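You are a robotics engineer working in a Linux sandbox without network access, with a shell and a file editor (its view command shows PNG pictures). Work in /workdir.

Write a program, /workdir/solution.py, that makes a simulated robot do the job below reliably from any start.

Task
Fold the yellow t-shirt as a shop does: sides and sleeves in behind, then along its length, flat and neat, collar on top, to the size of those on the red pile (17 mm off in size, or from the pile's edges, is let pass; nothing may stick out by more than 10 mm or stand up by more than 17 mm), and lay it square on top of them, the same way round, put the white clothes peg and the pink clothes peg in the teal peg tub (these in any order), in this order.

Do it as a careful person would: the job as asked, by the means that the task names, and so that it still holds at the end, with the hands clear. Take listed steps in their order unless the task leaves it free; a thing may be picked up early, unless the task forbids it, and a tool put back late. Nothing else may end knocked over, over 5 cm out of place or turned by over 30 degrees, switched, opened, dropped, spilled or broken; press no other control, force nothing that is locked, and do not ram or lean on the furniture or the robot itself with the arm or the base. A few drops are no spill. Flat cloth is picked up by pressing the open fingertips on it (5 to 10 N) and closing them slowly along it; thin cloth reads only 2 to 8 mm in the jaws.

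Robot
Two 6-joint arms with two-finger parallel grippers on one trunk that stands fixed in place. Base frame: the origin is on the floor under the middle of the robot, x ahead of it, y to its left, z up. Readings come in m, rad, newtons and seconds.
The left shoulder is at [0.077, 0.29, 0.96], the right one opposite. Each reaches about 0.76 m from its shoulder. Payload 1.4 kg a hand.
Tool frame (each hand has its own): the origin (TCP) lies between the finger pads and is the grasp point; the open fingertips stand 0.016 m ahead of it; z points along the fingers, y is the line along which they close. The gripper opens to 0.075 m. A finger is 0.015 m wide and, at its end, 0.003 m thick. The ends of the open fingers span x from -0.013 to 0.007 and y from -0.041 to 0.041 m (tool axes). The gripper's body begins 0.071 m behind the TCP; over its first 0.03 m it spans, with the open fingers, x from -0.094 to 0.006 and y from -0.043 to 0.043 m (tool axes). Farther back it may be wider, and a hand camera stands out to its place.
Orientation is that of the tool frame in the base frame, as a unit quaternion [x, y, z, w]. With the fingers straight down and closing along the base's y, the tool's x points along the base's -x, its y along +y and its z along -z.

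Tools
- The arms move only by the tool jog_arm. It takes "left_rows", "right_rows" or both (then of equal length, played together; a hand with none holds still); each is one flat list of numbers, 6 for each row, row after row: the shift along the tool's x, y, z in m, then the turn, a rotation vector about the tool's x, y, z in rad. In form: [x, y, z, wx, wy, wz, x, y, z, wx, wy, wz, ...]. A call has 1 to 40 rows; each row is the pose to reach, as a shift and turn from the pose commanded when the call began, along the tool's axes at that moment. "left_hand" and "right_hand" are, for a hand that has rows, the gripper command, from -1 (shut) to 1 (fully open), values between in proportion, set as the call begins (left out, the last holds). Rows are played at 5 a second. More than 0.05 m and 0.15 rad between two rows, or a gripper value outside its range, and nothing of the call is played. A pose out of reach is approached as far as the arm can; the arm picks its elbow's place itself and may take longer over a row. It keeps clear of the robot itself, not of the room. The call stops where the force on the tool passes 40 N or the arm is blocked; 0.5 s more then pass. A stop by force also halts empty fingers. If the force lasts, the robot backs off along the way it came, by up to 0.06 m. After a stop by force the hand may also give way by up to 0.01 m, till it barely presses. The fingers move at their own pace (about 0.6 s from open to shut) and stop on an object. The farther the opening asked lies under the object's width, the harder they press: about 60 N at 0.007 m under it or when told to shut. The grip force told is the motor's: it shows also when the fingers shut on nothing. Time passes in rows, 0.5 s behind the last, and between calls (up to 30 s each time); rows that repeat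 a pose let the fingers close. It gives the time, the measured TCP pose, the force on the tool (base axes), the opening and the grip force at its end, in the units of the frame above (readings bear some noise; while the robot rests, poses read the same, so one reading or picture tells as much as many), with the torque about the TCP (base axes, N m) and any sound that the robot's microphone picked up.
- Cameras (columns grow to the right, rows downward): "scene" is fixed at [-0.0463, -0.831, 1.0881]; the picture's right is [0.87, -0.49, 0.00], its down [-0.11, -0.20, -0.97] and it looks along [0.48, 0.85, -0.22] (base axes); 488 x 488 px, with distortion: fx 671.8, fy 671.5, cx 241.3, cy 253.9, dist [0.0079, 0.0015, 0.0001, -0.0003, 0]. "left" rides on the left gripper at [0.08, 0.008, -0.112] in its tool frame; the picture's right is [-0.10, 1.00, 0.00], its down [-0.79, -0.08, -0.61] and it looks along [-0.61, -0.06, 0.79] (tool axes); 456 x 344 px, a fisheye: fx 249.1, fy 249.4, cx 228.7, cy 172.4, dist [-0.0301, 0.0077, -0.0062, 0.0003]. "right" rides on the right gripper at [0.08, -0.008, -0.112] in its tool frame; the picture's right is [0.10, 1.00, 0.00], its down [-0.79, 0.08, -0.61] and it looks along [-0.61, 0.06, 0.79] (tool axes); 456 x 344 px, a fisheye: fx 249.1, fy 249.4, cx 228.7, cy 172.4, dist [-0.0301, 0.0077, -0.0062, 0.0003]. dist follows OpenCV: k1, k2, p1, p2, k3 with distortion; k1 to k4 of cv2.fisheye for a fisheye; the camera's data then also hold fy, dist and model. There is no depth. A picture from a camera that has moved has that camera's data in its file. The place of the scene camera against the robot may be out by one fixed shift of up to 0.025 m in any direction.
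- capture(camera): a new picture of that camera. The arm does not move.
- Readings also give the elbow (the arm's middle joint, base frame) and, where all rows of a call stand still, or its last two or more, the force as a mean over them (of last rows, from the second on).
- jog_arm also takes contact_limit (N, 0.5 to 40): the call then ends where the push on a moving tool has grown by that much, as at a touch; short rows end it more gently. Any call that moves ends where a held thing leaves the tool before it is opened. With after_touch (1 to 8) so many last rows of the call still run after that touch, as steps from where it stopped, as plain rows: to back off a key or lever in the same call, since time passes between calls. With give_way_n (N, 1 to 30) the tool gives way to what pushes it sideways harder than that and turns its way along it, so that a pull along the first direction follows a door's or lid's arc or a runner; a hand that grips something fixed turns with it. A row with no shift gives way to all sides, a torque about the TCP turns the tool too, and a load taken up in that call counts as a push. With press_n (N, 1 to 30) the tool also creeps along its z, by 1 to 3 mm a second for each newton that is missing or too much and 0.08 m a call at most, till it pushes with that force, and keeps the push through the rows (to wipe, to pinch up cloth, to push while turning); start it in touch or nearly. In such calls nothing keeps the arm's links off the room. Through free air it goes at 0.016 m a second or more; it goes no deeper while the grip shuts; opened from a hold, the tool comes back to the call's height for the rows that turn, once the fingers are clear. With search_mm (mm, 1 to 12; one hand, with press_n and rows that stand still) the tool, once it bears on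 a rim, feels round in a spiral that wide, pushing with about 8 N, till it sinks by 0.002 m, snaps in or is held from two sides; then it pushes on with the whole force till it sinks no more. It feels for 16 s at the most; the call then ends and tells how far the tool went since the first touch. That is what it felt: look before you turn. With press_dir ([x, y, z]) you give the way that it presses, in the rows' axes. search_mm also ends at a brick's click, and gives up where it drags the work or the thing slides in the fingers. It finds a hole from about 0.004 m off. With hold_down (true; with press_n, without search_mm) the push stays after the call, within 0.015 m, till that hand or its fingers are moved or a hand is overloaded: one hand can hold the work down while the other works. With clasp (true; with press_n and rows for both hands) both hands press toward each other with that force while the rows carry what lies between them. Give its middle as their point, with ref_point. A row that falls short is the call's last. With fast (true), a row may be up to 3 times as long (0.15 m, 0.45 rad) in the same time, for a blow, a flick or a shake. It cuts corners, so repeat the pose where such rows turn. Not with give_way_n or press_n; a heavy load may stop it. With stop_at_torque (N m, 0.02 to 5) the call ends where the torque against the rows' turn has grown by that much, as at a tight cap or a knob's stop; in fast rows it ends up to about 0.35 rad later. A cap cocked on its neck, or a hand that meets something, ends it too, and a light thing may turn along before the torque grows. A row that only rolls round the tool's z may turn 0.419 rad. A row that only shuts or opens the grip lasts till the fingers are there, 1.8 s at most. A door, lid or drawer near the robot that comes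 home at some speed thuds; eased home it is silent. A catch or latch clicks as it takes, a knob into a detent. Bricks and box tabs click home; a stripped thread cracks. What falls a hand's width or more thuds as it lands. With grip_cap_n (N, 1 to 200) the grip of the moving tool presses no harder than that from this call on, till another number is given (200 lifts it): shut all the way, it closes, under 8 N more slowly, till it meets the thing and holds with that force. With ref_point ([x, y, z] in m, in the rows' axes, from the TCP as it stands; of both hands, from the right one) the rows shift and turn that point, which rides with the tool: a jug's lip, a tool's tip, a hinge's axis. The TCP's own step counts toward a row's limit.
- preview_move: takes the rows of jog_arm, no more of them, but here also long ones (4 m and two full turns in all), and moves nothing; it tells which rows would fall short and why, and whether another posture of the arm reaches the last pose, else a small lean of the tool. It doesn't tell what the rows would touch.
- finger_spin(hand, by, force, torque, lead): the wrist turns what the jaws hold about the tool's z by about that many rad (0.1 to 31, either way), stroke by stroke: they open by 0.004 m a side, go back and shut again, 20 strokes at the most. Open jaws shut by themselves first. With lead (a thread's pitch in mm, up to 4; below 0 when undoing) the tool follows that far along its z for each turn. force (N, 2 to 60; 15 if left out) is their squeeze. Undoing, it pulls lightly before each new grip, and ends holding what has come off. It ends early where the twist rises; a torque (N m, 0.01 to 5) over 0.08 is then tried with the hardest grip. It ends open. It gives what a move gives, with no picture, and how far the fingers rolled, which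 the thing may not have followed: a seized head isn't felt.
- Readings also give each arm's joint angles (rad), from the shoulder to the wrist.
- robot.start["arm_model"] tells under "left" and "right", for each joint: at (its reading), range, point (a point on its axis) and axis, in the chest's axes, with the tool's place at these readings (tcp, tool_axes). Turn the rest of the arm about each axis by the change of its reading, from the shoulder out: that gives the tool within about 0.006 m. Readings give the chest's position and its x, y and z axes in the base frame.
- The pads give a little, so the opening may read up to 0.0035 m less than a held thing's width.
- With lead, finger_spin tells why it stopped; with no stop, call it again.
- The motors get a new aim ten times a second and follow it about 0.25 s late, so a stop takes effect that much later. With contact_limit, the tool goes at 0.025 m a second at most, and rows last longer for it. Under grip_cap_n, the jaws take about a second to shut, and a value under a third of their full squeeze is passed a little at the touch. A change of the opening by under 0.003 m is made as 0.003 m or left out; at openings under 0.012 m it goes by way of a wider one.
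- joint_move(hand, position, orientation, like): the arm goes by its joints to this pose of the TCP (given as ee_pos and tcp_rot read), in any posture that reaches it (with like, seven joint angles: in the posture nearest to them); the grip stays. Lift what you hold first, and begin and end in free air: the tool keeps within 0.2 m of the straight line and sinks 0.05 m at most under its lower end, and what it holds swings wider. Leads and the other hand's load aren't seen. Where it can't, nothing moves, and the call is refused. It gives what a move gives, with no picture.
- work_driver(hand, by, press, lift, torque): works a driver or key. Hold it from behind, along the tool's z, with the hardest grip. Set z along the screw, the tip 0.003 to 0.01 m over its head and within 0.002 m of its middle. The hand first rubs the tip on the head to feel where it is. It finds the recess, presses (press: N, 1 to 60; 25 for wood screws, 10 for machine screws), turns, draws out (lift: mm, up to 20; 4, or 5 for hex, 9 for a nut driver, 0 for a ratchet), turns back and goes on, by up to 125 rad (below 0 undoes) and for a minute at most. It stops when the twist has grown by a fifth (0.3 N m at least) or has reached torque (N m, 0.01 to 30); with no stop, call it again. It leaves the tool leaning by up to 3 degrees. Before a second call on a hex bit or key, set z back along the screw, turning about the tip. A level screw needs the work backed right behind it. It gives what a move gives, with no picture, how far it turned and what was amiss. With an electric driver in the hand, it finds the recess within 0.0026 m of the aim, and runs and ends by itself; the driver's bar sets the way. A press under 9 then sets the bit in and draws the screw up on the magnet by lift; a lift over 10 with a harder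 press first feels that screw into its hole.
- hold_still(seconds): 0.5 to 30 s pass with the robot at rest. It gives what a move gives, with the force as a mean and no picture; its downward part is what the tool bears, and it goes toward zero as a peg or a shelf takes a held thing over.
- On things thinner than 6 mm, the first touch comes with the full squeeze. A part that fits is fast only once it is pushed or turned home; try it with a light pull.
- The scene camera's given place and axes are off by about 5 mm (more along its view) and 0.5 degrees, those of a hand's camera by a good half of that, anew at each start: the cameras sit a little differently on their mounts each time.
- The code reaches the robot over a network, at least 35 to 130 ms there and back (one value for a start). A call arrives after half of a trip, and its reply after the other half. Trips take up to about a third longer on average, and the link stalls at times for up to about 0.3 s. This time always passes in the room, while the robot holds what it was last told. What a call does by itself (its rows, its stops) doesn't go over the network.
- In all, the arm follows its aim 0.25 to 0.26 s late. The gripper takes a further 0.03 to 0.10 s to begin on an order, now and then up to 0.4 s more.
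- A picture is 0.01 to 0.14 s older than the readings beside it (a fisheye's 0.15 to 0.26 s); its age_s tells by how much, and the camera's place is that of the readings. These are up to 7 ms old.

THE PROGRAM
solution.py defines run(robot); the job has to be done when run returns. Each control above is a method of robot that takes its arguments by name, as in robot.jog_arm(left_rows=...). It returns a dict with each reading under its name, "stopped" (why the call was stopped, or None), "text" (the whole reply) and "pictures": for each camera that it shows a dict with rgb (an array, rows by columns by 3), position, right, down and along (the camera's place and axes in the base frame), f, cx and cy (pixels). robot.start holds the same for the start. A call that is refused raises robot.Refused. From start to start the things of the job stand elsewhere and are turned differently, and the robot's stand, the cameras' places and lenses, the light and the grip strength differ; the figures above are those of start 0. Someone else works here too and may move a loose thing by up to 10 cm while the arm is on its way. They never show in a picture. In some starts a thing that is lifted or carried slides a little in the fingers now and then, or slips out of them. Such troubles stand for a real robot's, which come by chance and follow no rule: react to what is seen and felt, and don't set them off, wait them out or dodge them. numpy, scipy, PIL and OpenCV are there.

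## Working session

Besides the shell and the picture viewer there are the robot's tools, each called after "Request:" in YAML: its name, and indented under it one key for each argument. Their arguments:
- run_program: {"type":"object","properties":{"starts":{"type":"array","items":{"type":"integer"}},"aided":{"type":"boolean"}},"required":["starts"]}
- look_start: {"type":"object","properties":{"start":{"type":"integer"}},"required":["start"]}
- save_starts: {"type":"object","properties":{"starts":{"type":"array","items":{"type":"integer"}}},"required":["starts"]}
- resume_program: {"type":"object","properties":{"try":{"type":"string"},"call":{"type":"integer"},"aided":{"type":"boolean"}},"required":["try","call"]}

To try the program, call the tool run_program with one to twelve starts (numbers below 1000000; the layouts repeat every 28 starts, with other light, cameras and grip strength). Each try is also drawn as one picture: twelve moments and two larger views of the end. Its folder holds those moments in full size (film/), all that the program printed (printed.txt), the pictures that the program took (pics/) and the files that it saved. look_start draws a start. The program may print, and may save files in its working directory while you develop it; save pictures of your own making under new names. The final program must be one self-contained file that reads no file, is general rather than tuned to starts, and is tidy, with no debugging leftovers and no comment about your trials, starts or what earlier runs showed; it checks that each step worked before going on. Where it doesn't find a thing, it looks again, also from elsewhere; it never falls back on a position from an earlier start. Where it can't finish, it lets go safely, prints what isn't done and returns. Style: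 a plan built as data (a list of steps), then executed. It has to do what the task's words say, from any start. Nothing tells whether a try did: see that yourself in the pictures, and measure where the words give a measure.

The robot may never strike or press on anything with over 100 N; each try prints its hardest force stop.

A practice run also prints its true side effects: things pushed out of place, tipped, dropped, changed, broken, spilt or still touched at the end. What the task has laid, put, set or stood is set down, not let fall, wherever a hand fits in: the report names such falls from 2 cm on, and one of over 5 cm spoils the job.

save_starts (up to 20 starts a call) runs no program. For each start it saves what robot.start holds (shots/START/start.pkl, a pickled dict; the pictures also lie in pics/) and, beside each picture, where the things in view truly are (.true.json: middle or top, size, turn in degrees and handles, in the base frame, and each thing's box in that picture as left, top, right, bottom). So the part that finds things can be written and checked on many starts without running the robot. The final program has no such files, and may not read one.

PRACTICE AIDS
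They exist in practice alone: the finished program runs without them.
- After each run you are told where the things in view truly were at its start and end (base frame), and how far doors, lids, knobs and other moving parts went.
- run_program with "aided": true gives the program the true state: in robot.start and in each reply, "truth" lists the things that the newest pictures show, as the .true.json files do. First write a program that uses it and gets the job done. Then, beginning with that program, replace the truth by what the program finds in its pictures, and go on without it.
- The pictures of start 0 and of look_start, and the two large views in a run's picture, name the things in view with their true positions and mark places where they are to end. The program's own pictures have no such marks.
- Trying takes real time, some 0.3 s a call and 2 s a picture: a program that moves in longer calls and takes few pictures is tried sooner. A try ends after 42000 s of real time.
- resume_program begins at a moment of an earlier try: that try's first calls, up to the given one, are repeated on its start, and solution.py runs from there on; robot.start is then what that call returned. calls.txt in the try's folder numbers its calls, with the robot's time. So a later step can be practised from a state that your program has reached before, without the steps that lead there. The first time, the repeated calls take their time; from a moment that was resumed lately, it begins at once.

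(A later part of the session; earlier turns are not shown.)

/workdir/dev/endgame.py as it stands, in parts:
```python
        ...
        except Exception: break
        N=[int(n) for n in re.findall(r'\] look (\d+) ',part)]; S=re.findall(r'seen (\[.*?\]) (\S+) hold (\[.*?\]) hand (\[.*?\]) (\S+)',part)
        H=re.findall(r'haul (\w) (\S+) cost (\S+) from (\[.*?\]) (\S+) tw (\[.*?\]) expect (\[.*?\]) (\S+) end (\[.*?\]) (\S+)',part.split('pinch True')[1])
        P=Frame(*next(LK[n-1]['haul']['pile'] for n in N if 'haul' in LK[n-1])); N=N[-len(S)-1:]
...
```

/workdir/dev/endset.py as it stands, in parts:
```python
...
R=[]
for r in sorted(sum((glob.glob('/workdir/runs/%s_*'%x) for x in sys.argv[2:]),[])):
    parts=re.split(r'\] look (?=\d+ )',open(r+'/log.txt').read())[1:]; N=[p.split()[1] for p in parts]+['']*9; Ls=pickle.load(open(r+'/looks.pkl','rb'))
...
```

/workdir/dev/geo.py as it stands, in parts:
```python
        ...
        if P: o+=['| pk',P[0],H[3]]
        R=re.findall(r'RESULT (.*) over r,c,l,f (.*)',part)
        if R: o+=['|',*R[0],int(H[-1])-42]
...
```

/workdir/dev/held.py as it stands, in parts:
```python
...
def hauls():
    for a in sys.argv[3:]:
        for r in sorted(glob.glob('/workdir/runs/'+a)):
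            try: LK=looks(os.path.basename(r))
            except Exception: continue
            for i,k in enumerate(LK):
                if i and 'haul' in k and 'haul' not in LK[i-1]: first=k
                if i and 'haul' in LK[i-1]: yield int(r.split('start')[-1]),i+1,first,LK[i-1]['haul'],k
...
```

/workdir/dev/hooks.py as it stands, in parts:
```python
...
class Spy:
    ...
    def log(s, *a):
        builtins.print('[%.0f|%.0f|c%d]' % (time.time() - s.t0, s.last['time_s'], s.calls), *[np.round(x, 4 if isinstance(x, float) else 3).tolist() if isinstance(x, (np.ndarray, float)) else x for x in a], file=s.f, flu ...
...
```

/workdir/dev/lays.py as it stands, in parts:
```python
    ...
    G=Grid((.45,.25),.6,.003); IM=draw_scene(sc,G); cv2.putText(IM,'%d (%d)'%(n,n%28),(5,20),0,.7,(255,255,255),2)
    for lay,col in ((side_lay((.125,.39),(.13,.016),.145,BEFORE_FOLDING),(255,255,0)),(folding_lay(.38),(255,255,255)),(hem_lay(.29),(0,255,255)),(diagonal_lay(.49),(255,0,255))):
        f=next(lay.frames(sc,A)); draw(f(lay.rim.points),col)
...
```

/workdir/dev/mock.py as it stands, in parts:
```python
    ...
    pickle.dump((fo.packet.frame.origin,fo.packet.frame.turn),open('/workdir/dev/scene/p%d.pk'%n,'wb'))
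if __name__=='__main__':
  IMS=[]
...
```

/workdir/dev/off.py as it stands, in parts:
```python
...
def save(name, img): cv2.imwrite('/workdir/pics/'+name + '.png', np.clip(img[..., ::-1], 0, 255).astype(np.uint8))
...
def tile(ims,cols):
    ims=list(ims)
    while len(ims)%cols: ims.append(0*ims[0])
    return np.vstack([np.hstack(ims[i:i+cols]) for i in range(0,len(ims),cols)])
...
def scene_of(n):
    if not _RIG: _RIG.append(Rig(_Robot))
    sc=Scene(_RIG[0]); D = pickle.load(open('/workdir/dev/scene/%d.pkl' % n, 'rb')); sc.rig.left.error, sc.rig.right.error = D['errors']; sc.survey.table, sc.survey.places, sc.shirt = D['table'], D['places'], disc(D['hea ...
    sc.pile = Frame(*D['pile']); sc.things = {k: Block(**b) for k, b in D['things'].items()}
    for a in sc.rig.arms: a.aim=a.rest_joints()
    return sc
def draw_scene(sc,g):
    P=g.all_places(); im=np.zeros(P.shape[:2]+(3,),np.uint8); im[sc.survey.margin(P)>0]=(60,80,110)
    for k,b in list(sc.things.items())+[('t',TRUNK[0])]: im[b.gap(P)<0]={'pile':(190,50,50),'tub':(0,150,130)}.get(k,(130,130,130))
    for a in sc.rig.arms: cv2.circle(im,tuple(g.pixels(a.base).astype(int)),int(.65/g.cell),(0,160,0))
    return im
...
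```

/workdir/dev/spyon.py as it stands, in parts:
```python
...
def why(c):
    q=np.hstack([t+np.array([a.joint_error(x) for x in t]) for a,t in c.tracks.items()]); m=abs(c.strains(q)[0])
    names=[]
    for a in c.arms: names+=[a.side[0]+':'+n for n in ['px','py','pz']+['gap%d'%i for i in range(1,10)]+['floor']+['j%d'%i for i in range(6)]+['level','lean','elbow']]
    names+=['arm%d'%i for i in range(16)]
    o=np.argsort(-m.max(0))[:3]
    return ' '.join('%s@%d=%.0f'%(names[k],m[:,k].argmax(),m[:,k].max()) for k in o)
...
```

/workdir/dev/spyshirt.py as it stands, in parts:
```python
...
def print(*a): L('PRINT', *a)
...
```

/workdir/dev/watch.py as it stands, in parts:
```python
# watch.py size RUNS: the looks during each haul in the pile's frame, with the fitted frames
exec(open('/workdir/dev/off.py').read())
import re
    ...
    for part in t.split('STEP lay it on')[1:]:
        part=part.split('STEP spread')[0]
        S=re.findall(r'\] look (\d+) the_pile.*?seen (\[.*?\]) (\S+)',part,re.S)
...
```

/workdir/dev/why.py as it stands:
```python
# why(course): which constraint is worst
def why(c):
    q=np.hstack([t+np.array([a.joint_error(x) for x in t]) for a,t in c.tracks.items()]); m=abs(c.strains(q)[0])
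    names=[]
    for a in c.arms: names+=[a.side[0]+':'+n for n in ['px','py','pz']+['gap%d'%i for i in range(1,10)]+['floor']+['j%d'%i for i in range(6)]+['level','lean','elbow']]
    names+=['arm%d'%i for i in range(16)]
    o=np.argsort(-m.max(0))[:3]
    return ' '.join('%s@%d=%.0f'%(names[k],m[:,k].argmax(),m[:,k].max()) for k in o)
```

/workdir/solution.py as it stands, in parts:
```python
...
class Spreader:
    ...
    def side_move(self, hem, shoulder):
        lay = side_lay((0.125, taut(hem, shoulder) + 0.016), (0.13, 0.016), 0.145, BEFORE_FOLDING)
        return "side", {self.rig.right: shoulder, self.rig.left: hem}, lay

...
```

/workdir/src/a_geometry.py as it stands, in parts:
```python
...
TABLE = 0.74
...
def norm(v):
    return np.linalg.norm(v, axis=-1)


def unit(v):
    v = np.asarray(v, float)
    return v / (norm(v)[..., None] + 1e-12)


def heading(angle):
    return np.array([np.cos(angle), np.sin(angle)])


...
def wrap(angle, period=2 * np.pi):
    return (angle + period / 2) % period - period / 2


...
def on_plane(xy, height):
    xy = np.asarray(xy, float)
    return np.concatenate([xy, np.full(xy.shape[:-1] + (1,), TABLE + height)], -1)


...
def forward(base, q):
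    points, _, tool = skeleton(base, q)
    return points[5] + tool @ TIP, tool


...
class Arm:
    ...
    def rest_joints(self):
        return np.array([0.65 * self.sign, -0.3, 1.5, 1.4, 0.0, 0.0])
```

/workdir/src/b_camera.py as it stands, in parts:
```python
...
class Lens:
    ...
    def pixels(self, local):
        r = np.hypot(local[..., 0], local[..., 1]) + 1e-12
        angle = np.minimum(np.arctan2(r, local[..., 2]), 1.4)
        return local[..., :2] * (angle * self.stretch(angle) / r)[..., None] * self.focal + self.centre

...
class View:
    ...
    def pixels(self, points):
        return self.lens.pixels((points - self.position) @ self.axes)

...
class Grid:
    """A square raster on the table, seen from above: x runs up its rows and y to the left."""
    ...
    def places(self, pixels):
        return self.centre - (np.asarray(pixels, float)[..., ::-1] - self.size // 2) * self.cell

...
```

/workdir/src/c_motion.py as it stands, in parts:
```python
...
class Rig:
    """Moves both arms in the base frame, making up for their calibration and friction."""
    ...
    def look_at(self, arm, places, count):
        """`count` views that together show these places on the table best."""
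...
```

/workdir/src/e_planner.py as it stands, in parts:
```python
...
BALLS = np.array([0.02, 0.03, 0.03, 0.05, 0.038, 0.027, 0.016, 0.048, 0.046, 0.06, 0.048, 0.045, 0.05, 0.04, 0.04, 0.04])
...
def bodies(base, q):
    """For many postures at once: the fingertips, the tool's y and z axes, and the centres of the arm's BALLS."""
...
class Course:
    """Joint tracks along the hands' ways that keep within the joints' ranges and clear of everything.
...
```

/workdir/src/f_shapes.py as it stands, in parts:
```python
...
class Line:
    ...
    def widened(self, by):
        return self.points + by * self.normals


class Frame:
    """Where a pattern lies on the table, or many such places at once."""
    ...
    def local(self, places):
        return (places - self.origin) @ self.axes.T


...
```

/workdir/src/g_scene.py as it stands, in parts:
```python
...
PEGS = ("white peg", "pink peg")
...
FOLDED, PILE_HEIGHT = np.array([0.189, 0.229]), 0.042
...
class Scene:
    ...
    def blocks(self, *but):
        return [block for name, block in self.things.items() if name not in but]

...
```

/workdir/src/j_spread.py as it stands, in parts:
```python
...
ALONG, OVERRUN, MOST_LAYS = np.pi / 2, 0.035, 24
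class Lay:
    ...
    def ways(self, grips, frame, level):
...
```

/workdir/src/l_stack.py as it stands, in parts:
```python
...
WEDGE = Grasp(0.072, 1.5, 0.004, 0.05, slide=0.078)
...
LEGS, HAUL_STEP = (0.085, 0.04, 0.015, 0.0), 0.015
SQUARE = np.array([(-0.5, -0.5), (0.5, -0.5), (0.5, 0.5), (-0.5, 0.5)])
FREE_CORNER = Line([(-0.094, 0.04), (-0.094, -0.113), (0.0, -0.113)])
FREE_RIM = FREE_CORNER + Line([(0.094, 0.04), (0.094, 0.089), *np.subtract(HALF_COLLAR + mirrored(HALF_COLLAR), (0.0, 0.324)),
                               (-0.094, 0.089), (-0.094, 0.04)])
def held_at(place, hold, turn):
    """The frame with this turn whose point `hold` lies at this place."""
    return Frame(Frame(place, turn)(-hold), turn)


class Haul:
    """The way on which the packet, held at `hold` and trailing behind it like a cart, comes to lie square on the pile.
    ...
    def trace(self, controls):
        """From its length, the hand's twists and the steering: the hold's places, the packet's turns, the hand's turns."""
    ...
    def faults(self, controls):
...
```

```bash
cd /workdir && cat dev/res.py | cut -c1-300; cat dev/x20.py | cut -c1-200 | head -12; sed -n 196,212p runs/054_start226/log.txt | cut -c1-150; cat > /tmp/t.py <<'EOF'
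exec(open('/workdir/dev/off.py').read())
def show(sc,h,name):
    G=Grid((.55,.25),.38,.0017); im=draw_scene(sc,G)
    for k in range(0,25,3):
        f=held_at(h.places[k],h.hold,h.turns[k]); c=(255,255-8*k,0); cv2.polylines(im,[G.pixels(f(SQUARE*FOLDED)).astype(np.int32)],True,c)
        cv2.line(im,*[tuple(G.pixels(p).astype(int)) for p in (h.places[k],h.places[k]-.18*heading(h.pointings[k]))],(255,255,255))
    cv2.polylines(im,[G.pixels(h.places).astype(np.int32)],False,(0,255,255)); cv2.putText(im,'%s cost %.1f'%(name,h.cost),(5,20),0,.6,(255,255,255),2)
    print(name,np.c_[sc.pile.local(h.places),wrap(h.turns-sc.pile.turn),h.pointings-h.turns-h.entry][::4].round(2).tolist()); return im
if __name__=='__main__':
  sc=scene_of(226); l,r=sc.rig.arms; f=Frame((.322,.334),6.266); ims=[]
  for e in (.15,-.1,-.35,-.6): ims.append(show(sc,Haul(sc,l,f,np.array([.066,-.063]),ALONG+e),str(e)))
  save('tmp',tile(ims,4))
EOF
cp /tmp/t.py dev/path.py; python3 /tmp/t.py
```

```text
exec(open('/workdir/dev/xlib.py').read().split('def height_map')[1].split('def packet')[0].join(['def height_map','']))
SHOTS = [0]
def shot(cam='scene'):
    SHOTS[0] += 1; save('shot%02d' % SHOTS[0], np.array(SPY.capture(camera=cam)['pictures'][cam]['rgb']))
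def stereo(centre, radius, base=0., arm=None):
    V = list(rig.look_round(arm or rig.by_distance(centre)[0], disc(centre, radius), 3)); g = Grid(centre, radius * 1.15, .0015)
    H, S = height_map(V, g, base, base + .06); im = cv2.applyColorMap(((H - base) / .06 * 255).clip(0, 255).astype(np.uint8), cv2.COLORMAP_TURBO)[..., ::-1]
    im = im * Colours(top_view(V, g, base + .015)[0]).shirt[..., None]; save('look%02dh' % len(STORE), cv2.resize(im, (380, 380)))
    STORE[-1]['stereo'] = pack(V); pickle.dump(STORE, open('looks.pkl', 'wb'))
def run(robot):
    global SPY, rig, sc, hands, eyes, pegs, sp, fo, l, r
    SPY = Spy(robot); rig = Rig(SPY); sc = Scene(rig); hands, eyes = Hands(rig, sc), Eyes(rig, sc); pegs = Pegs(rig, sc, hands); sp = Spreader(rig, sc, hands, eyes); fo = Folder(rig, sc, hands, eyes, sp); l, r = rig.arms
    if os.path.exists('/workdir/dev/scene/%d.pkl' % START):
        load_scene(sc, START)
        for a in rig.arms: rig.get_in_step(a, a.rest_joints())
    else: sc.explore(); keep_scene(sc)
    try: main()
    except Exception: L('CRASH', *[x.strip() for x in traceback.format_exc().split('\n') if '~~' not in x and '^^' not in x][-6:])
# resume: shake off test (only when resumed)
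_full = run
def run(robot):
    global SPY
    if 'arm_model' in robot.start and not robot.start.get('time_s', 1): return _full(robot)
    SPY = Spy(robot); rig = Rig(SPY); sc = Scene(rig); load_scene(sc, START); hands = Hands(rig, sc); n = [0]
    for a in rig.arms: rig.get_in_step(a, a.read.copy())
    def shot(*a): n[0] += 1; save('s%02d' % n[0], np.array(SPY.capture(camera='scene')['pictures']['scene']['rgb'])); L('shot', mm(rig.arms))
    watch(Rig, 'snap', shot); rig.snap(rig.right); rig.grip({rig.right: .075}); rig.snap(rig.right)
    try: hands.shake_off(rig.right)
    except Exception: L(traceback.format_exc()[-500:])
[2676|633|c397]   course lr 50 569 5.4 r:gap5@49=4 r:level@11=3 r:py@49=2
[2677|633|c397]   course lr 51 498 4.3 r:level@11=3 l:level@11=2 r:elbow@11=2
[2723|641|c402]   pinch True [4.3, 4.6] [[6.0, -7.0, 3.0], [-4.0, -4.0, 4.0]]
[2811|650|c403]   follow True [4.0, 4.3] [[-1.0, -1.0, 2.0], [2.0, -2.0, 3.0]]
[2811|650|c403]   open from [4.0, 4.3]
[2835|659|c410] look 17 its_length 0.044 [0.323, 0.326] h42
[2836|659|c411]   truth [[-195, -219], [-345, -71], [-466, -181], [-330, -348], [-377, -105], [-324, -210]]
[2836|659|c411]   packet [0.204, 0.24] [0.322, 0.334] 6.2591
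[2836|659|c411]   bulge 10
[2836|659|c411] STEP lay it on the pile
[2841|667|c417]   packet [0.19, 0.222] [0.696, 0.225] 5.4566
[2841|667|c417]   bulge 2
[2841|667|c417]   packet [0.205, 0.24] [0.322, 0.334] 6.2661
[2841|667|c417]   bulge 9
[2843|670|c418]   haul l -0.1 cost 11.5 from [-243, -199] 0.8 tw [-0.0, -0.6] expect [-4, 0] 0.002 end [60, -68] 0.002
[2844|670|c418]   course l 67 225 1.2 
[2878|679|c423]   pinch True [7.8] [[0.0, -0.0, 2.0]]
0.15 [[-0.24, -0.19, 0.8, 0.0], [-0.25, -0.08, 1.15, -0.5], [-0.25, 0.04, 1.26, -0.6], [-0.18, 0.12, 1.07, -0.6], [-0.07, 0.08, 0.52, -0.55], [-0.04, -0.03, -0.12, -0.41], [0.06, -0.06, -0.0, -0.18]]
-0.1 [[-0.24, -0.19, 0.8, 0.0], [-0.25, -0.07, 1.17, -0.5], [-0.26, 0.05, 1.3, -0.6], [-0.19, 0.14, 1.12, -0.6], [-0.07, 0.12, 0.59, -0.46], [-0.04, -0.0, -0.04, -0.3], [0.06, -0.06, 0.0, -0.13]]
-0.35 [[-0.24, -0.19, 0.8, 0.0], [-0.25, -0.07, 1.18, -0.5], [-0.26, 0.06, 1.31, -0.6], [-0.19, 0.16, 1.16, -0.6], [-0.07, 0.14, 0.69, -0.36], [-0.02, 0.03, 0.13, -0.19], [0.06, -0.06, -0.0, -0.08]]
-0.6 [[-0.24, -0.19, 0.8, 0.0], [-0.25, -0.08, 1.15, -0.5], [-0.25, 0.04, 1.27, -0.6], [-0.17, 0.12, 1.07, -0.6], [-0.06, 0.12, 0.73, -0.29], [0.04, 0.05, 0.42, -0.11], [0.06, -0.06, -0.0, -0.05]]
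```

View /workdir/pics/tmp.png

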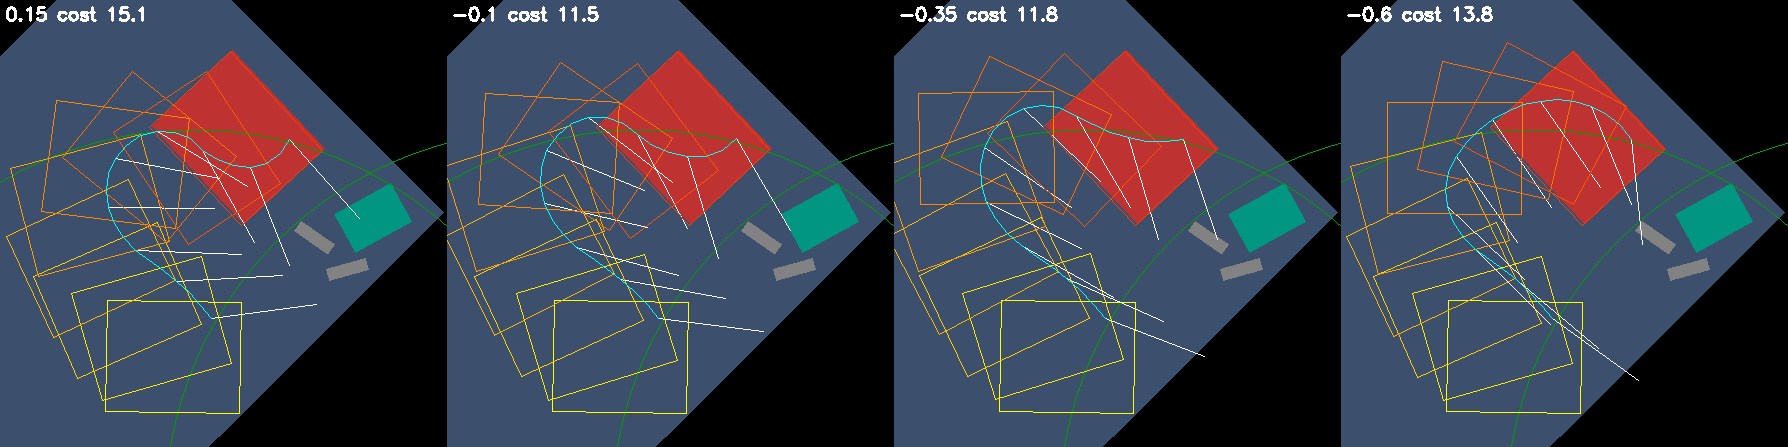

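```bash
cd /workdir && sed -n 23,170p src/c_*.py
```

```text
    def get_in_step(self, arm, *postures):
        """An absolute move to the first posture that the robot accepts, after which the commanded pose is known."""
        for q in postures:
            p, tool = forward(arm.base, q)
            arm.way = np.sign(q - arm.read)
            if self.call("joint_move", hand=arm.side, position=(p - TIP_AHEAD * tool[:, 2]).tolist(),
                         orientation=Rotation.from_matrix(tool).as_quat().tolist()):
                arm.aim, arm.command, arm.in_step = q.copy(), q.copy(), True
                return
        raise Trouble(f"the {arm.side} arm is stuck")

    def recover(self, arm):
        """After a call that broke off: up into free air and back in step."""
        p, tool = forward(arm.base, arm.read)
        away = 0.04 * UP * (p[2] < TABLE + 0.12) + 0.02 * unit(forward(arm.base, arm.rest_joints())[0] - p)
        rows = [float(x) for share in (0.7, 1.4) for x in (*(share * tool.T @ away), 0, 0, 0)]
        self.call("jog_arm", **{arm.side + "_rows": rows})
        self.get_in_step(arm, np.clip(arm.read, JOINT_LOW + 0.05, JOINT_HIGH - 0.05), arm.rest_joints())

    @staticmethod
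    def commands(arm, track, pushes):
        """Joint commands that lead the track by the friction and press down with the given forces."""
        way, last, out = arm.way, arm.aim, []
        for q, push in zip(track, pushes):
            way = np.clip(way + (q - last) / 0.004, -1, 1)
            points, axes, tool = skeleton(arm.base, q)
            torque = np.cross(axes, points[5] + tool @ TIP - points) @ (-push * UP)
            out.append(q + JOINT_LAG * way + torque / JOINT_STIFFNESS)
            last = q
        return np.clip(out, JOINT_LOW - [0, 0, 0.08, 0.03, 0.03, 0.04], JOINT_HIGH + 0.035), way

    def play(self, tracks, jaws=None, push=0.0, settle=0):
        """Plays joint tracks of equal length; False if the robot broke them off."""
        count = len(next(iter(tracks.values())))
        plans, ways = {}, {}
        for arm, track in tracks.items():
            commands, ways[arm] = self.commands(arm, track, np.broadcast_to(push, count))
            plans[arm] = [arm.command, *commands, *[commands[-1]] * settle]
        longest, i = 0.0, 1
        while i < len(plans[arm]):
            size = max(self.row_size(a, plan[i - 1], plan[i]) for a, plan in plans.items())
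            if size > 2.9:
                for plan in plans.values():
                    plan.insert(i, (plan[i - 1] + plan[i]) / 2)
            else:
                longest, i = max(longest, size), i + 1
        for first in range(1, i, 40):
            call = {"fast": True} if longest > 0.98 else {}
            for arm, plan in plans.items():
                call[arm.side + "_rows"] = self.rows(arm, plan[first - 1], plan[first:first + 40])
                if jaws and arm in jaws:
                    arm.jaw = jaws[arm]
                    call[arm.side + "_hand"] = float(np.clip(2 * arm.jaw / JAW_OPEN - 1, -1, 1))
            if not self.call("jog_arm", **call):
                for arm in plans:
                    arm.aim, arm.command, arm.in_step = arm.read.copy(), arm.read.copy(), False
                return False
        for arm, plan in plans.items():
            arm.aim, arm.command, arm.way = np.array(tracks[arm][-1]), plan[-1], ways[arm]
        return True

    def allows(self, tracks):
        """Asks the robot whether it would follow these tracks."""
        call = {}
        for arm, track in tracks.items():
            commands = self.commands(arm, track, np.zeros(len(track)))[0]
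            call[arm.side + "_rows"] = self.rows(arm, arm.command, commands[::-1 - len(track) // 40][::-1])
        try:
            return "would meet" not in self.robot.preview_move(**call)["text"]
        except self.robot.Refused:
            return True

    @staticmethod
    def rows(arm, origin, commands):
        p0, tool0 = forward(arm.base, origin)
        rows = []
        for q in commands:
            p, tool = forward(arm.base, q)
            rows += [*(tool0.T @ (p - p0 - TIP_AHEAD * (tool[:, 2] - tool0[:, 2]))), *turn_of(tool0.T @ tool)]
        return [float(x) for x in rows]

    def row_size(self, arm, q0, q1):
        row = self.rows(arm, q0, [q1])
        return max(norm(row[:3]) / 0.05, norm(row[3:]) / 0.15)

    def swing(self, goals, jaws=None, settle=0, floor=0.1):
        """Moves by the joints through free air, keeping the fingertips `floor` above the table on the way."""
        count = int(max(np.ceil(abs((q - arm.aim) * [1, 1, 1, 0.7, 0.7, 0.6]).max() / 0.2) for arm, q in goals.items()))
        count = max(count, 1)
        tracks = {}
        for arm, goal in goals.items():
            tracks[arm] = [arm.aim + (goal - arm.aim) * i / count for i in range(1, count + 1)]
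            for q in tracks[arm][:-1]:
                while forward(arm.base, q)[0][2] < TABLE + floor and q[1] > -0.9:
                    q[1] -= 0.03
        if not self.play(tracks, jaws, settle=settle):
            for arm in goals:
                self.recover(arm)

    def grip(self, jaws, rows=3, push=0.0):
        return self.play({arm: [arm.aim] * rows for arm in jaws}, jaws, push)

    def rest(self, *arms):
        goals = {arm: arm.rest_joints() for arm in arms if abs(arm.rest_joints() - arm.aim).max() > 0.02}
        if goals:
            self.swing(goals)

    def snap(self, arm):
        return View(arm, np.array(self.robot.capture(camera=arm.side)["pictures"][arm.side]["rgb"]))

    def view_from(self, arm, q):
        self.swing({arm: q}, {arm: 0.0}, settle=2)
        if arm.width > 0.004:
            self.grip({arm: 0.0}, 2)
        return self.snap(arm)

    @staticmethod
    def make_outlooks(arm):
        """Postures well above the table to look from, with the camera's place and axes in each."""
        postures = np.random.default_rng(1).uniform([-1.2, -0.5, 0.5, 0.3, -0.8, -1.8], [1.2, 1.3, 2.0, 1.48, 0.8, 1.8],
                                                    (7000, 6))
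        kept = []
        for q in postures:
            p, tool = forward(arm.base, q)
            if p[2] > TABLE + 0.17 and 0.22 < p[0] < 0.7 and tool[2, 2] < -0.5 and -0.1 < p[1] * arm.sign < 0.48:
                kept.append((q, p + tool @ arm.mount[0], tool @ arm.mount[1]))
        return [np.array(column) for column in zip(*kept)]

    def outlook_quality(self, arm, points):
        """For each outlook and point, how sharply and how squarely the point is seen past the other arm."""
        _, places, axes = self.outlooks[arm]
        offsets = points - places[:, None]
        at = np.clip(arm.lens.pixels(offsets @ axes), 0, [455, 343]).astype(int)
        clear = ndimage.binary_erosion(clear_pixels(arm.side, True), iterations=6)
        balls = bodies(arm.partner.base, arm.partner.aim)[3] - places[:, None]
        along = np.maximum(unit(offsets) @ balls.transpose(0, 2, 1), 0)
        hidden = (norm(balls)[:, None]**2 - along**2 < BALLS**2).any(-1)
        return (clear[at[..., 1], at[..., 0]] & ~hidden) * abs(offsets[..., 2])**3 / norm(offsets)**4

    def free_outlooks(self, arm):
        """Parks the other arm unless it holds something, and tells which outlooks can be reached past it."""
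        other = arm.partner
        if not other.holding:
            self.rest(other)
        balls = bodies(arm.base, np.linspace(arm.rest_joints(), self.outlooks[arm][0], 3)[1:])[3]
        gaps = norm(balls[..., None, :] - bodies(other.base, other.aim)[3]) - BALLS - BALLS[:, None]
        return gaps.min((0, 2, 3)) > 0.05
```

```bash
cd /workdir && sed -i 's/,BEFORE_FOLDING)/,*BEFORE_FOLDING)/g; s/, BEFORE_FOLDING)/, *BEFORE_FOLDING)/g' dev/lays.py dev/mock.py dev/mock2.py; cat dev/lays.py | cut -c1-400; python3 dev/lays.py 226 229 239 214 218
```

```text
# lays.py scenes...: where each lay would be put
exec(open('/workdir/dev/mock.py').read().split("def to_packet")[0])
IMS=[]
for n in map(int,sys.argv[1:]):
    sc=scene_of(n); rig=sc.rig; A={a.side:a for a in rig.arms}
    G=Grid((.45,.25),.6,.003); IM=draw_scene(sc,G); cv2.putText(IM,'%d (%d)'%(n,n%28),(5,20),0,.7,(255,255,255),2)
    for lay,col in ((side_lay((.125,.39),(.13,.016),.145,*BEFORE_FOLDING),(255,255,0)),(folding_lay(.38),(255,255,255)),(hem_lay(.29),(0,255,255)),(diagonal_lay(.49),(255,0,255))):
        f=next(lay.frames(sc,A)); draw(f(lay.rim.points),col)
        for h in lay.hands.values(): cv2.circle(IM,tuple(G.pixels(f(h)).astype(int)),3,col,-1)
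    IMS.append(IM)
save('tmp',tile(IMS,4))
```

View /workdir/pics/tmp.png

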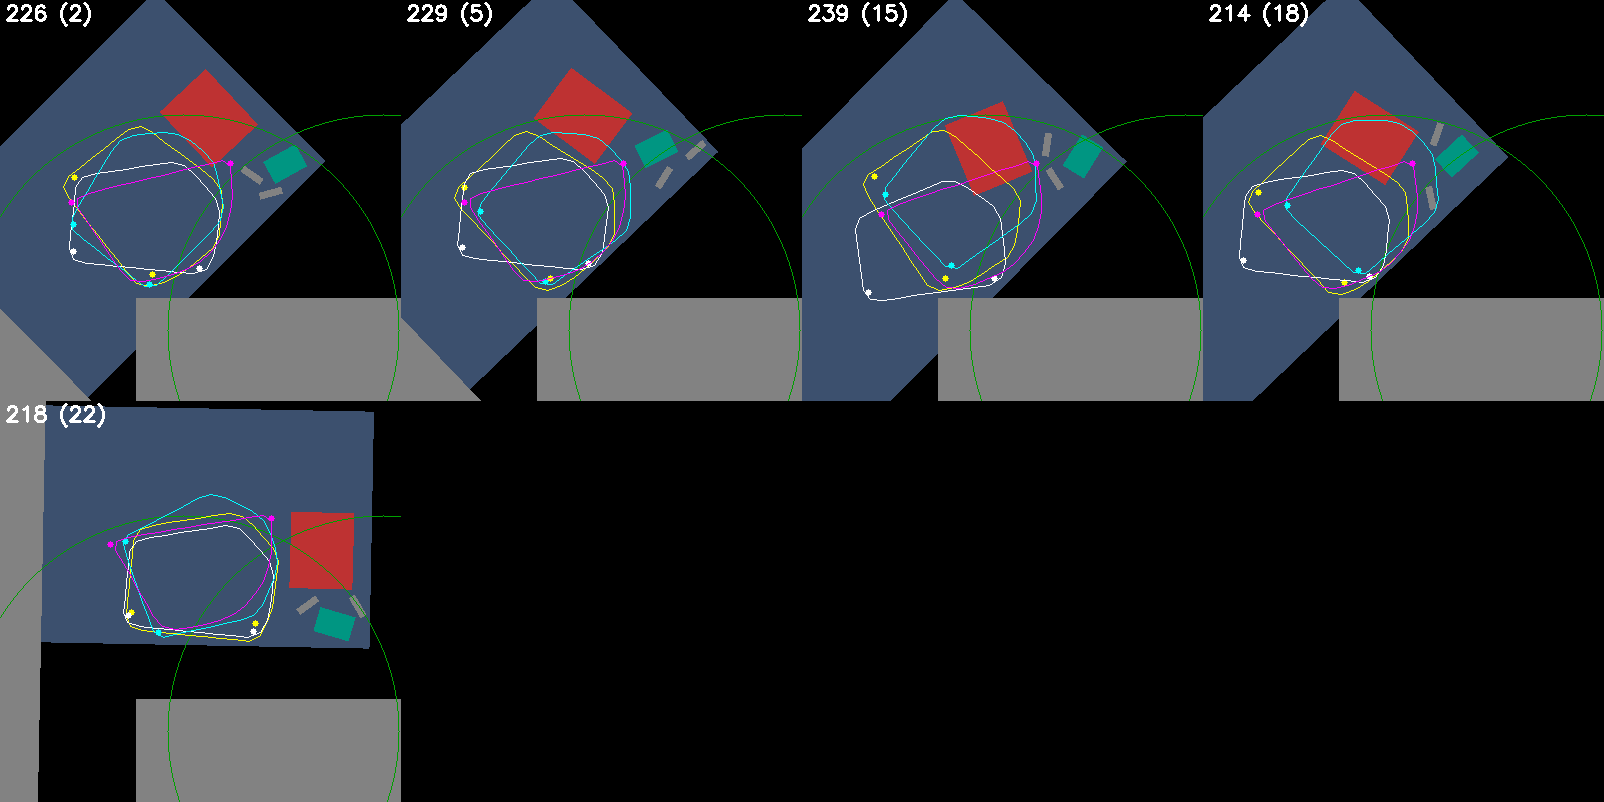

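```bash
cd /workdir && cat > /tmp/t.py <<'EOF'
exec(open('/workdir/dev/mock.py').read().split("def to_packet")[0])
def hidden(arm,cameras,points):
    balls = bodies(arm.base, arm.aim)[3] - cameras[:, None]
    along = np.maximum(unit(points - cameras[:, None]) @ balls.transpose(0, 2, 1), 0)
    return (norm(balls)[:, None]**2 - along**2 < BALLS**2).any(-1)
def vf(s,arm,q):
    p,t=forward(arm.base,q); return p+t@arm.mount[0]
Rig.view_from=vf
for n,f in ((226,Frame((.322,.334),0)),(229,Frame((.34,.32),-.1)),(239,Frame((.31,.33),.14)),(214,Frame((.32,.34),0))):
    sc=scene_of(n); rig=sc.rig; l,r=rig.arms
    for p in PEGS: sc.things.pop(p,None)
    for e in (-.1,-.35):
        h=Haul(sc,l,f,np.array([.066,-.063]),ALONG+e); c=Course(h.ways(),sc.blocks(),WEDGE); print(n,e,round(h.cost,1),c.sound,why(c),np.c_[sc.pile.local(h.places),wrap(h.turns-sc.pile.turn),h.pointings-h.turns-h.entry][12::3].round(2).tolist())
    for short in LEGS[:3]:
        c=Course(h.ways(short),sc.blocks(),WEDGE); l.aim=c.tracks[l][-1]; E=h.expected; out=[]
        for pts in (FREE_RIM.widened(.02)[::5],np.r_[FREE_RIM.widened(.02)[::5],FREE_CORNER.widened(.02)[::2]]):
            cam=rig.look_at(r,E(pts),1)[0]; out+=[sc.pile.local(cam[:2]).round(2).tolist(),round(cam[2]-TABLE,2),[round(hidden(l,cam[None],on_plane(E(x.points),.05)).mean(),2).item() for x in (FREE_CORNER,FREE_RIM)],'|']
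        print('   ',short,*out); l.aim=l.rest_joints()
EOF
python3 /tmp/t.py
```

```text
226 -0.1 11.3 True l:py@7=1 l:gap2@41=1 l:gap3@38=1 [[-0.19, 0.15, 1.13, -0.6], [-0.1, 0.14, 0.75, -0.49], [-0.06, 0.06, 0.23, -0.38], [-0.02, -0.03, -0.09, -0.25], [0.06, -0.06, 0.0, -0.13]]
226 -0.35 10.6 True l:gap2@44=1 l:gap3@42=1 l:py@7=0 [[-0.21, 0.17, 1.26, -0.51], [-0.11, 0.16, 0.86, -0.42], [-0.06, 0.08, 0.31, -0.33], [-0.02, -0.01, -0.04, -0.22], [0.06, -0.06, 0.0, -0.11]]
    0.085 [-0.09, -0.33] 0.38 [0.0, 0.0] | [-0.09, -0.33] 0.38 [0.0, 0.0] |
    0.04 [-0.09, -0.33] 0.38 [0.0, 0.0] | [-0.09, -0.33] 0.38 [0.0, 0.0] |
    0.015 [-0.09, -0.33] 0.38 [0.0, 0.0] | [-0.09, -0.33] 0.38 [0.0, 0.0] |
229 -0.1 30.4 False l:gap1@17=2 l:pz@17=1 l:py@7=1 [[-0.13, 0.04, 0.97, -0.6], [-0.07, 0.07, 0.87, -0.57], [-0.01, 0.05, 0.58, -0.54], [0.04, 0.0, 0.26, -0.36], [0.06, -0.06, -0.0, -0.18]]
229 -0.35 29.4 True l:gap2@49=1 l:pz@49=0 l:py@7=0 [[-0.08, 0.0, 0.89, -0.6], [-0.04, 0.05, 0.89, -0.56], [0.02, 0.05, 0.68, -0.53], [0.06, 0.0, 0.35, -0.35], [0.06, -0.06, -0.0, -0.18]]
    0.085 [-0.12, -0.38] 0.39 [0.0, 0.0] | [-0.12, -0.38] 0.39 [0.0, 0.0] |
    0.04 [-0.12, -0.38] 0.39 [0.0, 0.0] | [-0.12, -0.38] 0.39 [0.0, 0.0] |
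    0.015 [-0.12, -0.38] 0.39 [0.0, 0.0] | [-0.12, -0.38] 0.39 [0.0, 0.0] |
239 -0.1 33.9 True l:py@7=1 l:gap2@65=1 l:pz@7=1 [[-0.15, 0.1, 1.49, -0.6], [-0.06, 0.12, 1.12, -0.37], [0.03, 0.1, 0.83, -0.13], [0.09, 0.02, 0.45, -0.09], [0.06, -0.07, -0.02, -0.04]]
239 -0.35 33.2 True l:gap2@67=1 l:py@7=1 l:pz@67=0 [[-0.16, 0.11, 1.49, -0.6], [-0.06, 0.13, 1.12, -0.34], [0.03, 0.1, 0.83, -0.08], [0.09, 0.03, 0.46, -0.05], [0.06, -0.07, -0.01, -0.03]]
    0.085 [0.13, -0.28] 0.39 [0.0, 0.0] | [0.13, -0.28] 0.39 [0.0, 0.0] |
    0.04 [0.13, -0.28] 0.39 [0.0, 0.0] | [0.13, -0.28] 0.39 [0.0, 0.0] |
    0.015 [0.13, -0.28] 0.39 [0.0, 0.0] | [0.13, -0.28] 0.39 [0.0, 0.0] |
214 -0.1 28.6 True l:py@7=1 l:gap2@48=1 l:pz@7=1 [[-0.07, 0.03, 0.93, -0.6], [-0.02, 0.06, 0.89, -0.52], [0.04, 0.05, 0.66, -0.44], [0.07, -0.0, 0.34, -0.3], [0.06, -0.06, -0.0, -0.15]]
214 -0.35 27.3 True l:gap2@49=1 l:py@7=1 l:pz@49=1 [[-0.06, 0.03, 0.93, -0.6], [-0.01, 0.07, 0.89, -0.46], [0.05, 0.05, 0.68, -0.31], [0.08, -0.0, 0.36, -0.21], [0.06, -0.06, 0.0, -0.1]]
    0.085 [-0.02, -0.42] 0.5 [0.0, 0.0] | [-0.06, -0.38] 0.39 [0.0, 0.0] |
    0.04 [-0.02, -0.42] 0.5 [0.0, 0.0] | [-0.06, -0.38] 0.39 [0.0, 0.0] |
    0.015 [-0.02, -0.42] 0.5 [0.0, 0.0] | [-0.06, -0.38] 0.39 [0.0, 0.0] |
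```

```bash
cd /workdir && sed -i 's/l.aim=c.tracks\[l\]\[-1\];/l.aim=c.tracks[l][-1]; l.holding=True;/' /tmp/t.py && python3 /tmp/t.py | grep "^   "; cat > /tmp/t2.py <<'EOF'
__name__='x'
exec(open('/workdir/dev/path.py').read())
ims=[]
for n,f in ((226,Frame((.322,.334),0)),(229,Frame((.34,.32),-.1)),(239,Frame((.31,.33),.14)),(214,Frame((.32,.34),0))):
    sc=scene_of(n); l,r=sc.rig.arms
    for p in PEGS: sc.things.pop(p,None)
    h=Haul(sc,l,f,np.array([.066,-.063]),ALONG-.35); ims.append(show(sc,h,str(n)))
    limits = np.array([1.5, 0.6, 0.6] + [1.35] * 5)
    b=least_squares(h.faults,[h.distance*2.3,-.4,-.3,1.3,1.3,0,-.8,-.3],x_scale=[0.1, 0.3, 0.3] + [1] * 5,bounds=(np.r_[0, -limits[1:]], limits), max_nfev=40)
    h.cost=b.cost; h.places,h.turns,h.pointings=h.trace(b.x); ims.append(show(sc,h,str(n)+'b')); F=h.faults(b.x)**2/2; print(b.x.round(2),[x.sum().round(1) for x in np.split(F,np.cumsum([8,3,25,8,4,25]))])
save('tmp',tile(ims,4))
EOF
python3 /tmp/t2.py
```

```text
    0.085 [0.08, -0.39] 0.54 [0.67, 0.3] | [-0.24, -0.48] 0.28 [0.31, 0.59] |
    0.04 [0.08, -0.39] 0.54 [0.67, 0.3] | [-0.24, -0.48] 0.28 [0.26, 0.52] |
    0.015 [-0.02, -0.4] 0.5 [0.66, 0.29] | [-0.22, -0.5] 0.35 [0.25, 0.54] |
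    0.085 [-0.28, -0.42] 0.32 [0.07, 0.18] | [-0.28, -0.42] 0.32 [0.07, 0.18] |
    0.04 [-0.31, -0.56] 0.44 [0.02, 0.42] | [-0.12, -0.44] 0.3 [0.05, 0.48] |
    0.015 [-0.31, -0.56] 0.44 [0.0, 0.36] | [-0.16, -0.5] 0.41 [0.67, 0.85] |
    0.085 [0.06, -0.54] 0.43 [0.03, 0.34] | [0.02, -0.54] 0.56 [0.44, 0.75] |
    0.04 [0.2, -0.3] 0.5 [0.41, 0.18] | [0.2, -0.3] 0.5 [0.41, 0.18] |
    0.015 [0.32, -0.28] 0.54 [0.49, 0.22] | [0.32, -0.28] 0.54 [0.49, 0.22] |
    0.085 [-0.27, -0.55] 0.43 [0.0, 0.25] | [-0.17, -0.48] 0.38 [0.05, 0.35] |
    0.04 [-0.27, -0.55] 0.43 [0.0, 0.06] | [-0.09, -0.43] 0.39 [0.13, 0.57] |
    0.015 [-0.17, -0.48] 0.38 [0.0, 0.26] | [-0.08, -0.45] 0.38 [0.38, 0.72] |
226 [[-0.24, -0.19, 0.82, 0.0], [-0.26, -0.06, 1.25, -0.43], [-0.28, 0.07, 1.45, -0.51], [-0.21, 0.17, 1.26, -0.51], [-0.09, 0.14, 0.69, -0.39], [-0.04, 0.02, 0.04, -0.26], [0.06, -0.06, 0.0, -0.11]]
226b [[-0.24, -0.19, 0.82, 0.0], [-0.26, -0.06, 1.26, -0.42], [-0.29, 0.07, 1.46, -0.5], [-0.21, 0.17, 1.27, -0.5], [-0.09, 0.14, 0.69, -0.39], [-0.04, 0.02, 0.03, -0.26], [0.06, -0.06, 0.0, -0.11]]
[ 0.8  -0.5  -0.34  1.35  1.35 -0.   -0.86  0.51] [np.float64(0.0), np.float64(0.7), np.float64(0.0), np.float64(8.8), np.float64(1.0), np.float64(0.0), np.float64(0.0)]
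229 [[-0.21, -0.23, 0.54, 0.0], [-0.17, -0.15, 0.77, -0.5], [-0.11, -0.08, 0.8, -0.6], [-0.08, 0.0, 0.89, -0.6], [-0.02, 0.06, 0.85, -0.55], [0.05, 0.02, 0.46, -0.41], [0.06, -0.06, -0.0, -0.18]]
229b [[-0.21, -0.23, 0.54, 0.0], [-0.19, -0.11, 0.89, -0.5], [-0.17, 0.0, 1.03, -0.6], [-0.12, 0.11, 1.06, -0.6], [-0.02, 0.1, 0.64, -0.45], [-0.03, -0.01, -0.07, -0.29], [0.06, -0.06, -0.0, -0.12]]
[ 0.7  -0.6  -0.37  1.35  1.35  0.75 -1.35  0.96] [np.float64(0.0), np.float64(5.8), np.float64(1.1), np.float64(10.2), np.float64(2.2), np.float64(0.3), np.float64(0.0)]
239 [[-0.07, -0.21, 1.32, 0.0], [-0.14, -0.1, 1.71, -0.5], [-0.21, 0.01, 1.83, -0.6], [-0.16, 0.11, 1.49, -0.6], [-0.03, 0.13, 1.01, -0.25], [0.08, 0.06, 0.6, -0.06], [0.06, -0.07, -0.01, -0.03]]
239b [[-0.07, -0.21, 1.32, 0.0], [-0.16, -0.09, 1.8, -0.47], [-0.26, 0.03, 1.98, -0.56], [-0.24, 0.17, 1.71, -0.56], [-0.1, 0.18, 0.95, -0.44], [-0.05, 0.03, 0.08, -0.29], [0.06, -0.06, 0.0, -0.13]]
[ 0.93 -0.56 -0.38  1.35  1.35  0.02 -1.04  0.52] [np.float64(0.0), np.float64(0.5), np.float64(0.5), np.float64(11.0), np.float64(1.2), np.float64(0.1), np.float64(0.0)]
214 [[-0.17, -0.2, 0.57, 0.0], [-0.12, -0.13, 0.76, -0.5], [-0.1, -0.05, 0.87, -0.6], [-0.06, 0.03, 0.93, -0.6], [0.01, 0.07, 0.83, -0.41], [0.08, 0.02, 0.47, -0.24], [0.06, -0.06, 0.0, -0.1]]
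214b [[-0.17, -0.2, 0.57, 0.0], [-0.15, -0.11, 0.84, -0.5], [-0.13, -0.02, 0.94, -0.6], [-0.08, 0.05, 0.93, -0.6], [0.01, 0.07, 0.78, -0.37], [0.08, 0.02, 0.46, -0.2], [0.06, -0.06, -0.0, -0.09]]
[ 0.54 -0.6  -0.26  1.35  1.35  0.61 -0.35 -1.35] [np.float64(0.1), np.float64(14.8), np.float64(5.5), np.float64(7.8), np.float64(0.5), np.float64(0.0), np.float64(0.0)]
```

View /workdir/pics/tmp.png

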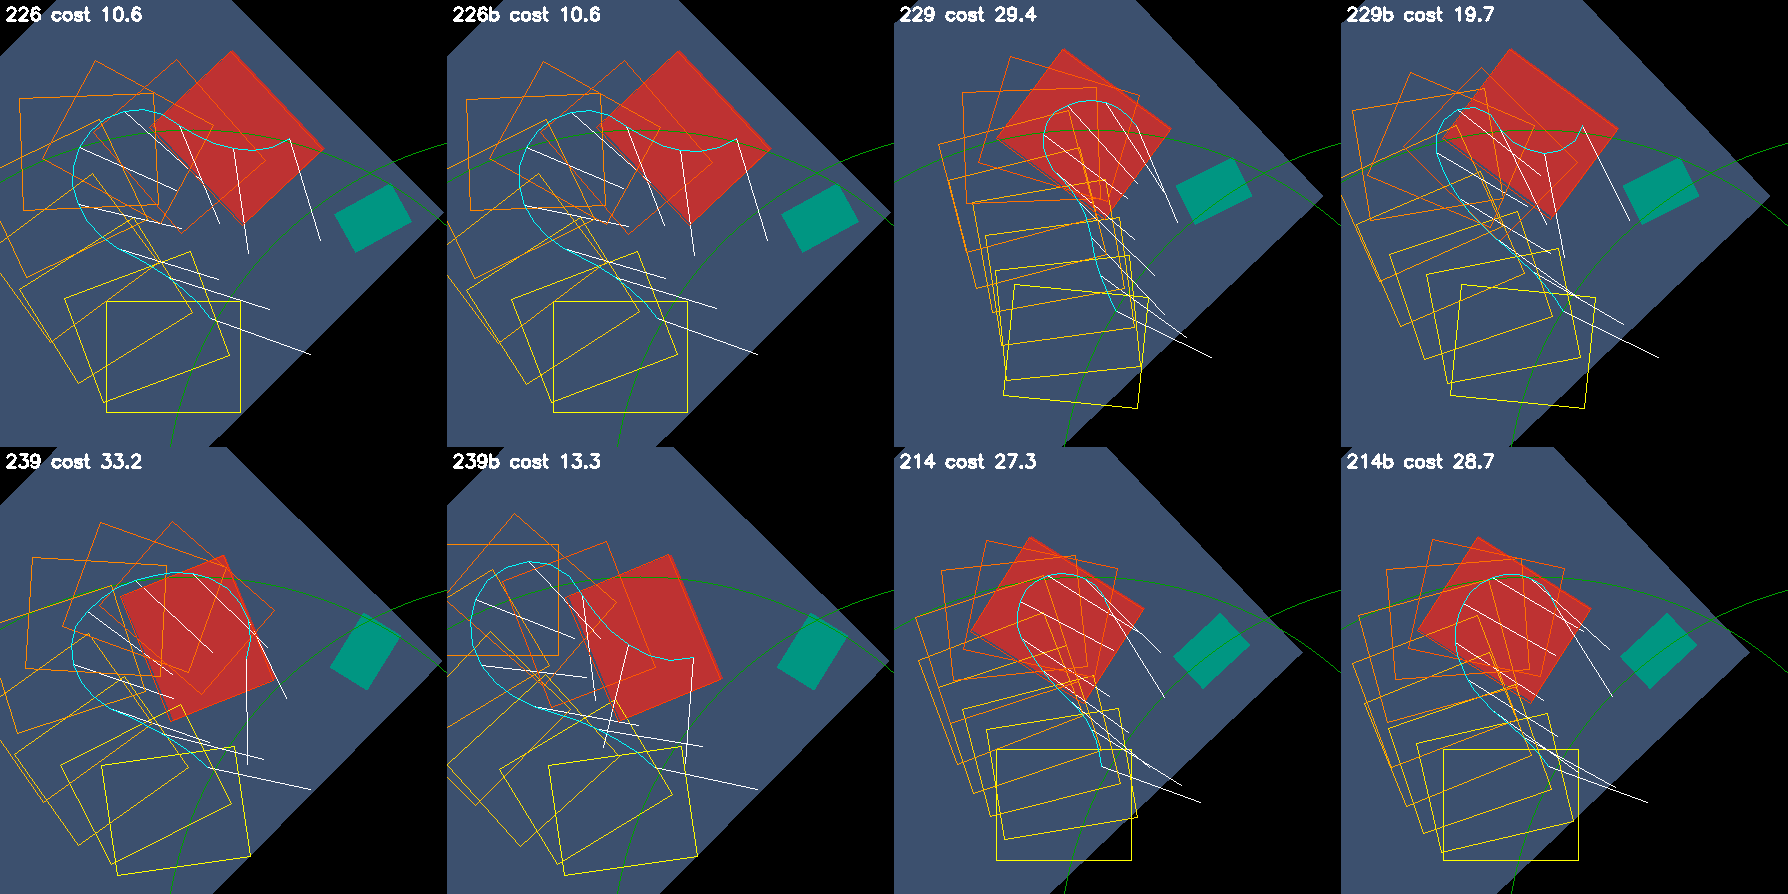

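```bash
cd /workdir && cat > dev/hauls.py <<'EOF'
# hauls.py RUNS: expected / seen turn at each leg of each haul
import sys,glob,re
for run in sys.argv[1:]:
  for r in sorted(glob.glob('/workdir/runs/%s_*'%run)):
    for part in open(r+'/log.txt').read().split('STEP lay it on')[1:]:
        part=part.split('STEP spread')[0]; R=re.search(r'RESULT (.*)',part)
        if not R: continue
        H=re.findall(r'haul (\w) (\S+) cost (\S+) from (\[.*?\]) (\S+) tw (\[.*?\]) expect (\[.*?\]) (\S+) end',part.split('pinch True')[-1])
        S=re.findall(r'seen (\[.*?\]) (\S+) hold (\[.*?\]) hand (\[.*?\]) (\S+)',part)
        print(r.split('start')[1],*H[0][:6],'|',*['%.2f/%.2f(h%.2f)'%(float(x[7]),float(s[1]),float(s[4])-float(H[0][1])) for s,x in zip(S,H)],'|',R[1].replace(', ',',').split(' ',2)[2])
EOF
python3 dev/hauls.py 051 052 053 054
```

```text
164 r -0.09 18.8 [-387, -253] 1.74 [0.0, -0.6] | 0.45/0.46(h0.25) 0.17/0.18(h0.10) 0.06/-0.06(h0.03) | -0.092 over r,c,l,f [15,11,3,9]
198 l -0.33 22.9 [-241, -228] 0.62 [0.0, -0.6] | 0.45/0.45(h0.03) 0.10/0.10(h-0.04) 0.03/0.08(h-0.03) | [-4,4] 0.035 rclf [3,12,26,2] b 15 h 45 39 share 1.62
199 r -0.09 5.5 [-513, -35] 1.54 [0.0, -0.4] | 0.18/0.32(h0.07) 0.13/0.19(h-0.14) 0.07/0.11(h-0.34) | [-4,-3] 0.039 rclf [0,1,12,6] b 4 h 40 33 share 0.91
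200 r 0.15 12.6 [-385, -152] 1.54 [0.0, -0.6] | 0.36/0.37(h0.30) 0.13/0.13(h0.12) 0.04/0.09(h0.03) | [-9,-5] -0.001 rclf [-12,-4,8,7] b 5 h 32 31 share 0.74
200 r 0.17 12.6 [-360, -156] 1.43 [0.0, -0.6] | 0.36/0.35(h0.30) 0.14/0.14(h0.19) 0.04/0.15(h0.06) | [-3,-6] -0.023 rclf [-8,4,8,14] b 14 h 32 37 share 1.21
202 r -0.6 23.4 [-500, -261] 1.94 [0.0, -0.49] | 0.49/0.55(h0.20) 0.19/0.24(h-0.06) 0.08/0.06(h-0.13) | [9,3] -0.033 rclf [8,4,4,0] b 17 h 37 41 share 1.55Traceback (most recent call last):
  File "/workdir/dev/hauls.py", line 10, in <module>
    print(r.split('start')[1],*H[0][:6],'|',*['%.2f/%.2f(h%.2f)'%(float(x[7]),float(s[1]),float(s[4])-float(H[0][1])) for s,x in zip(S,H)],'|',R[1].replace(', ',',').split(' ',2)[2])
                               ~^^^
IndexError: list index out of range
```

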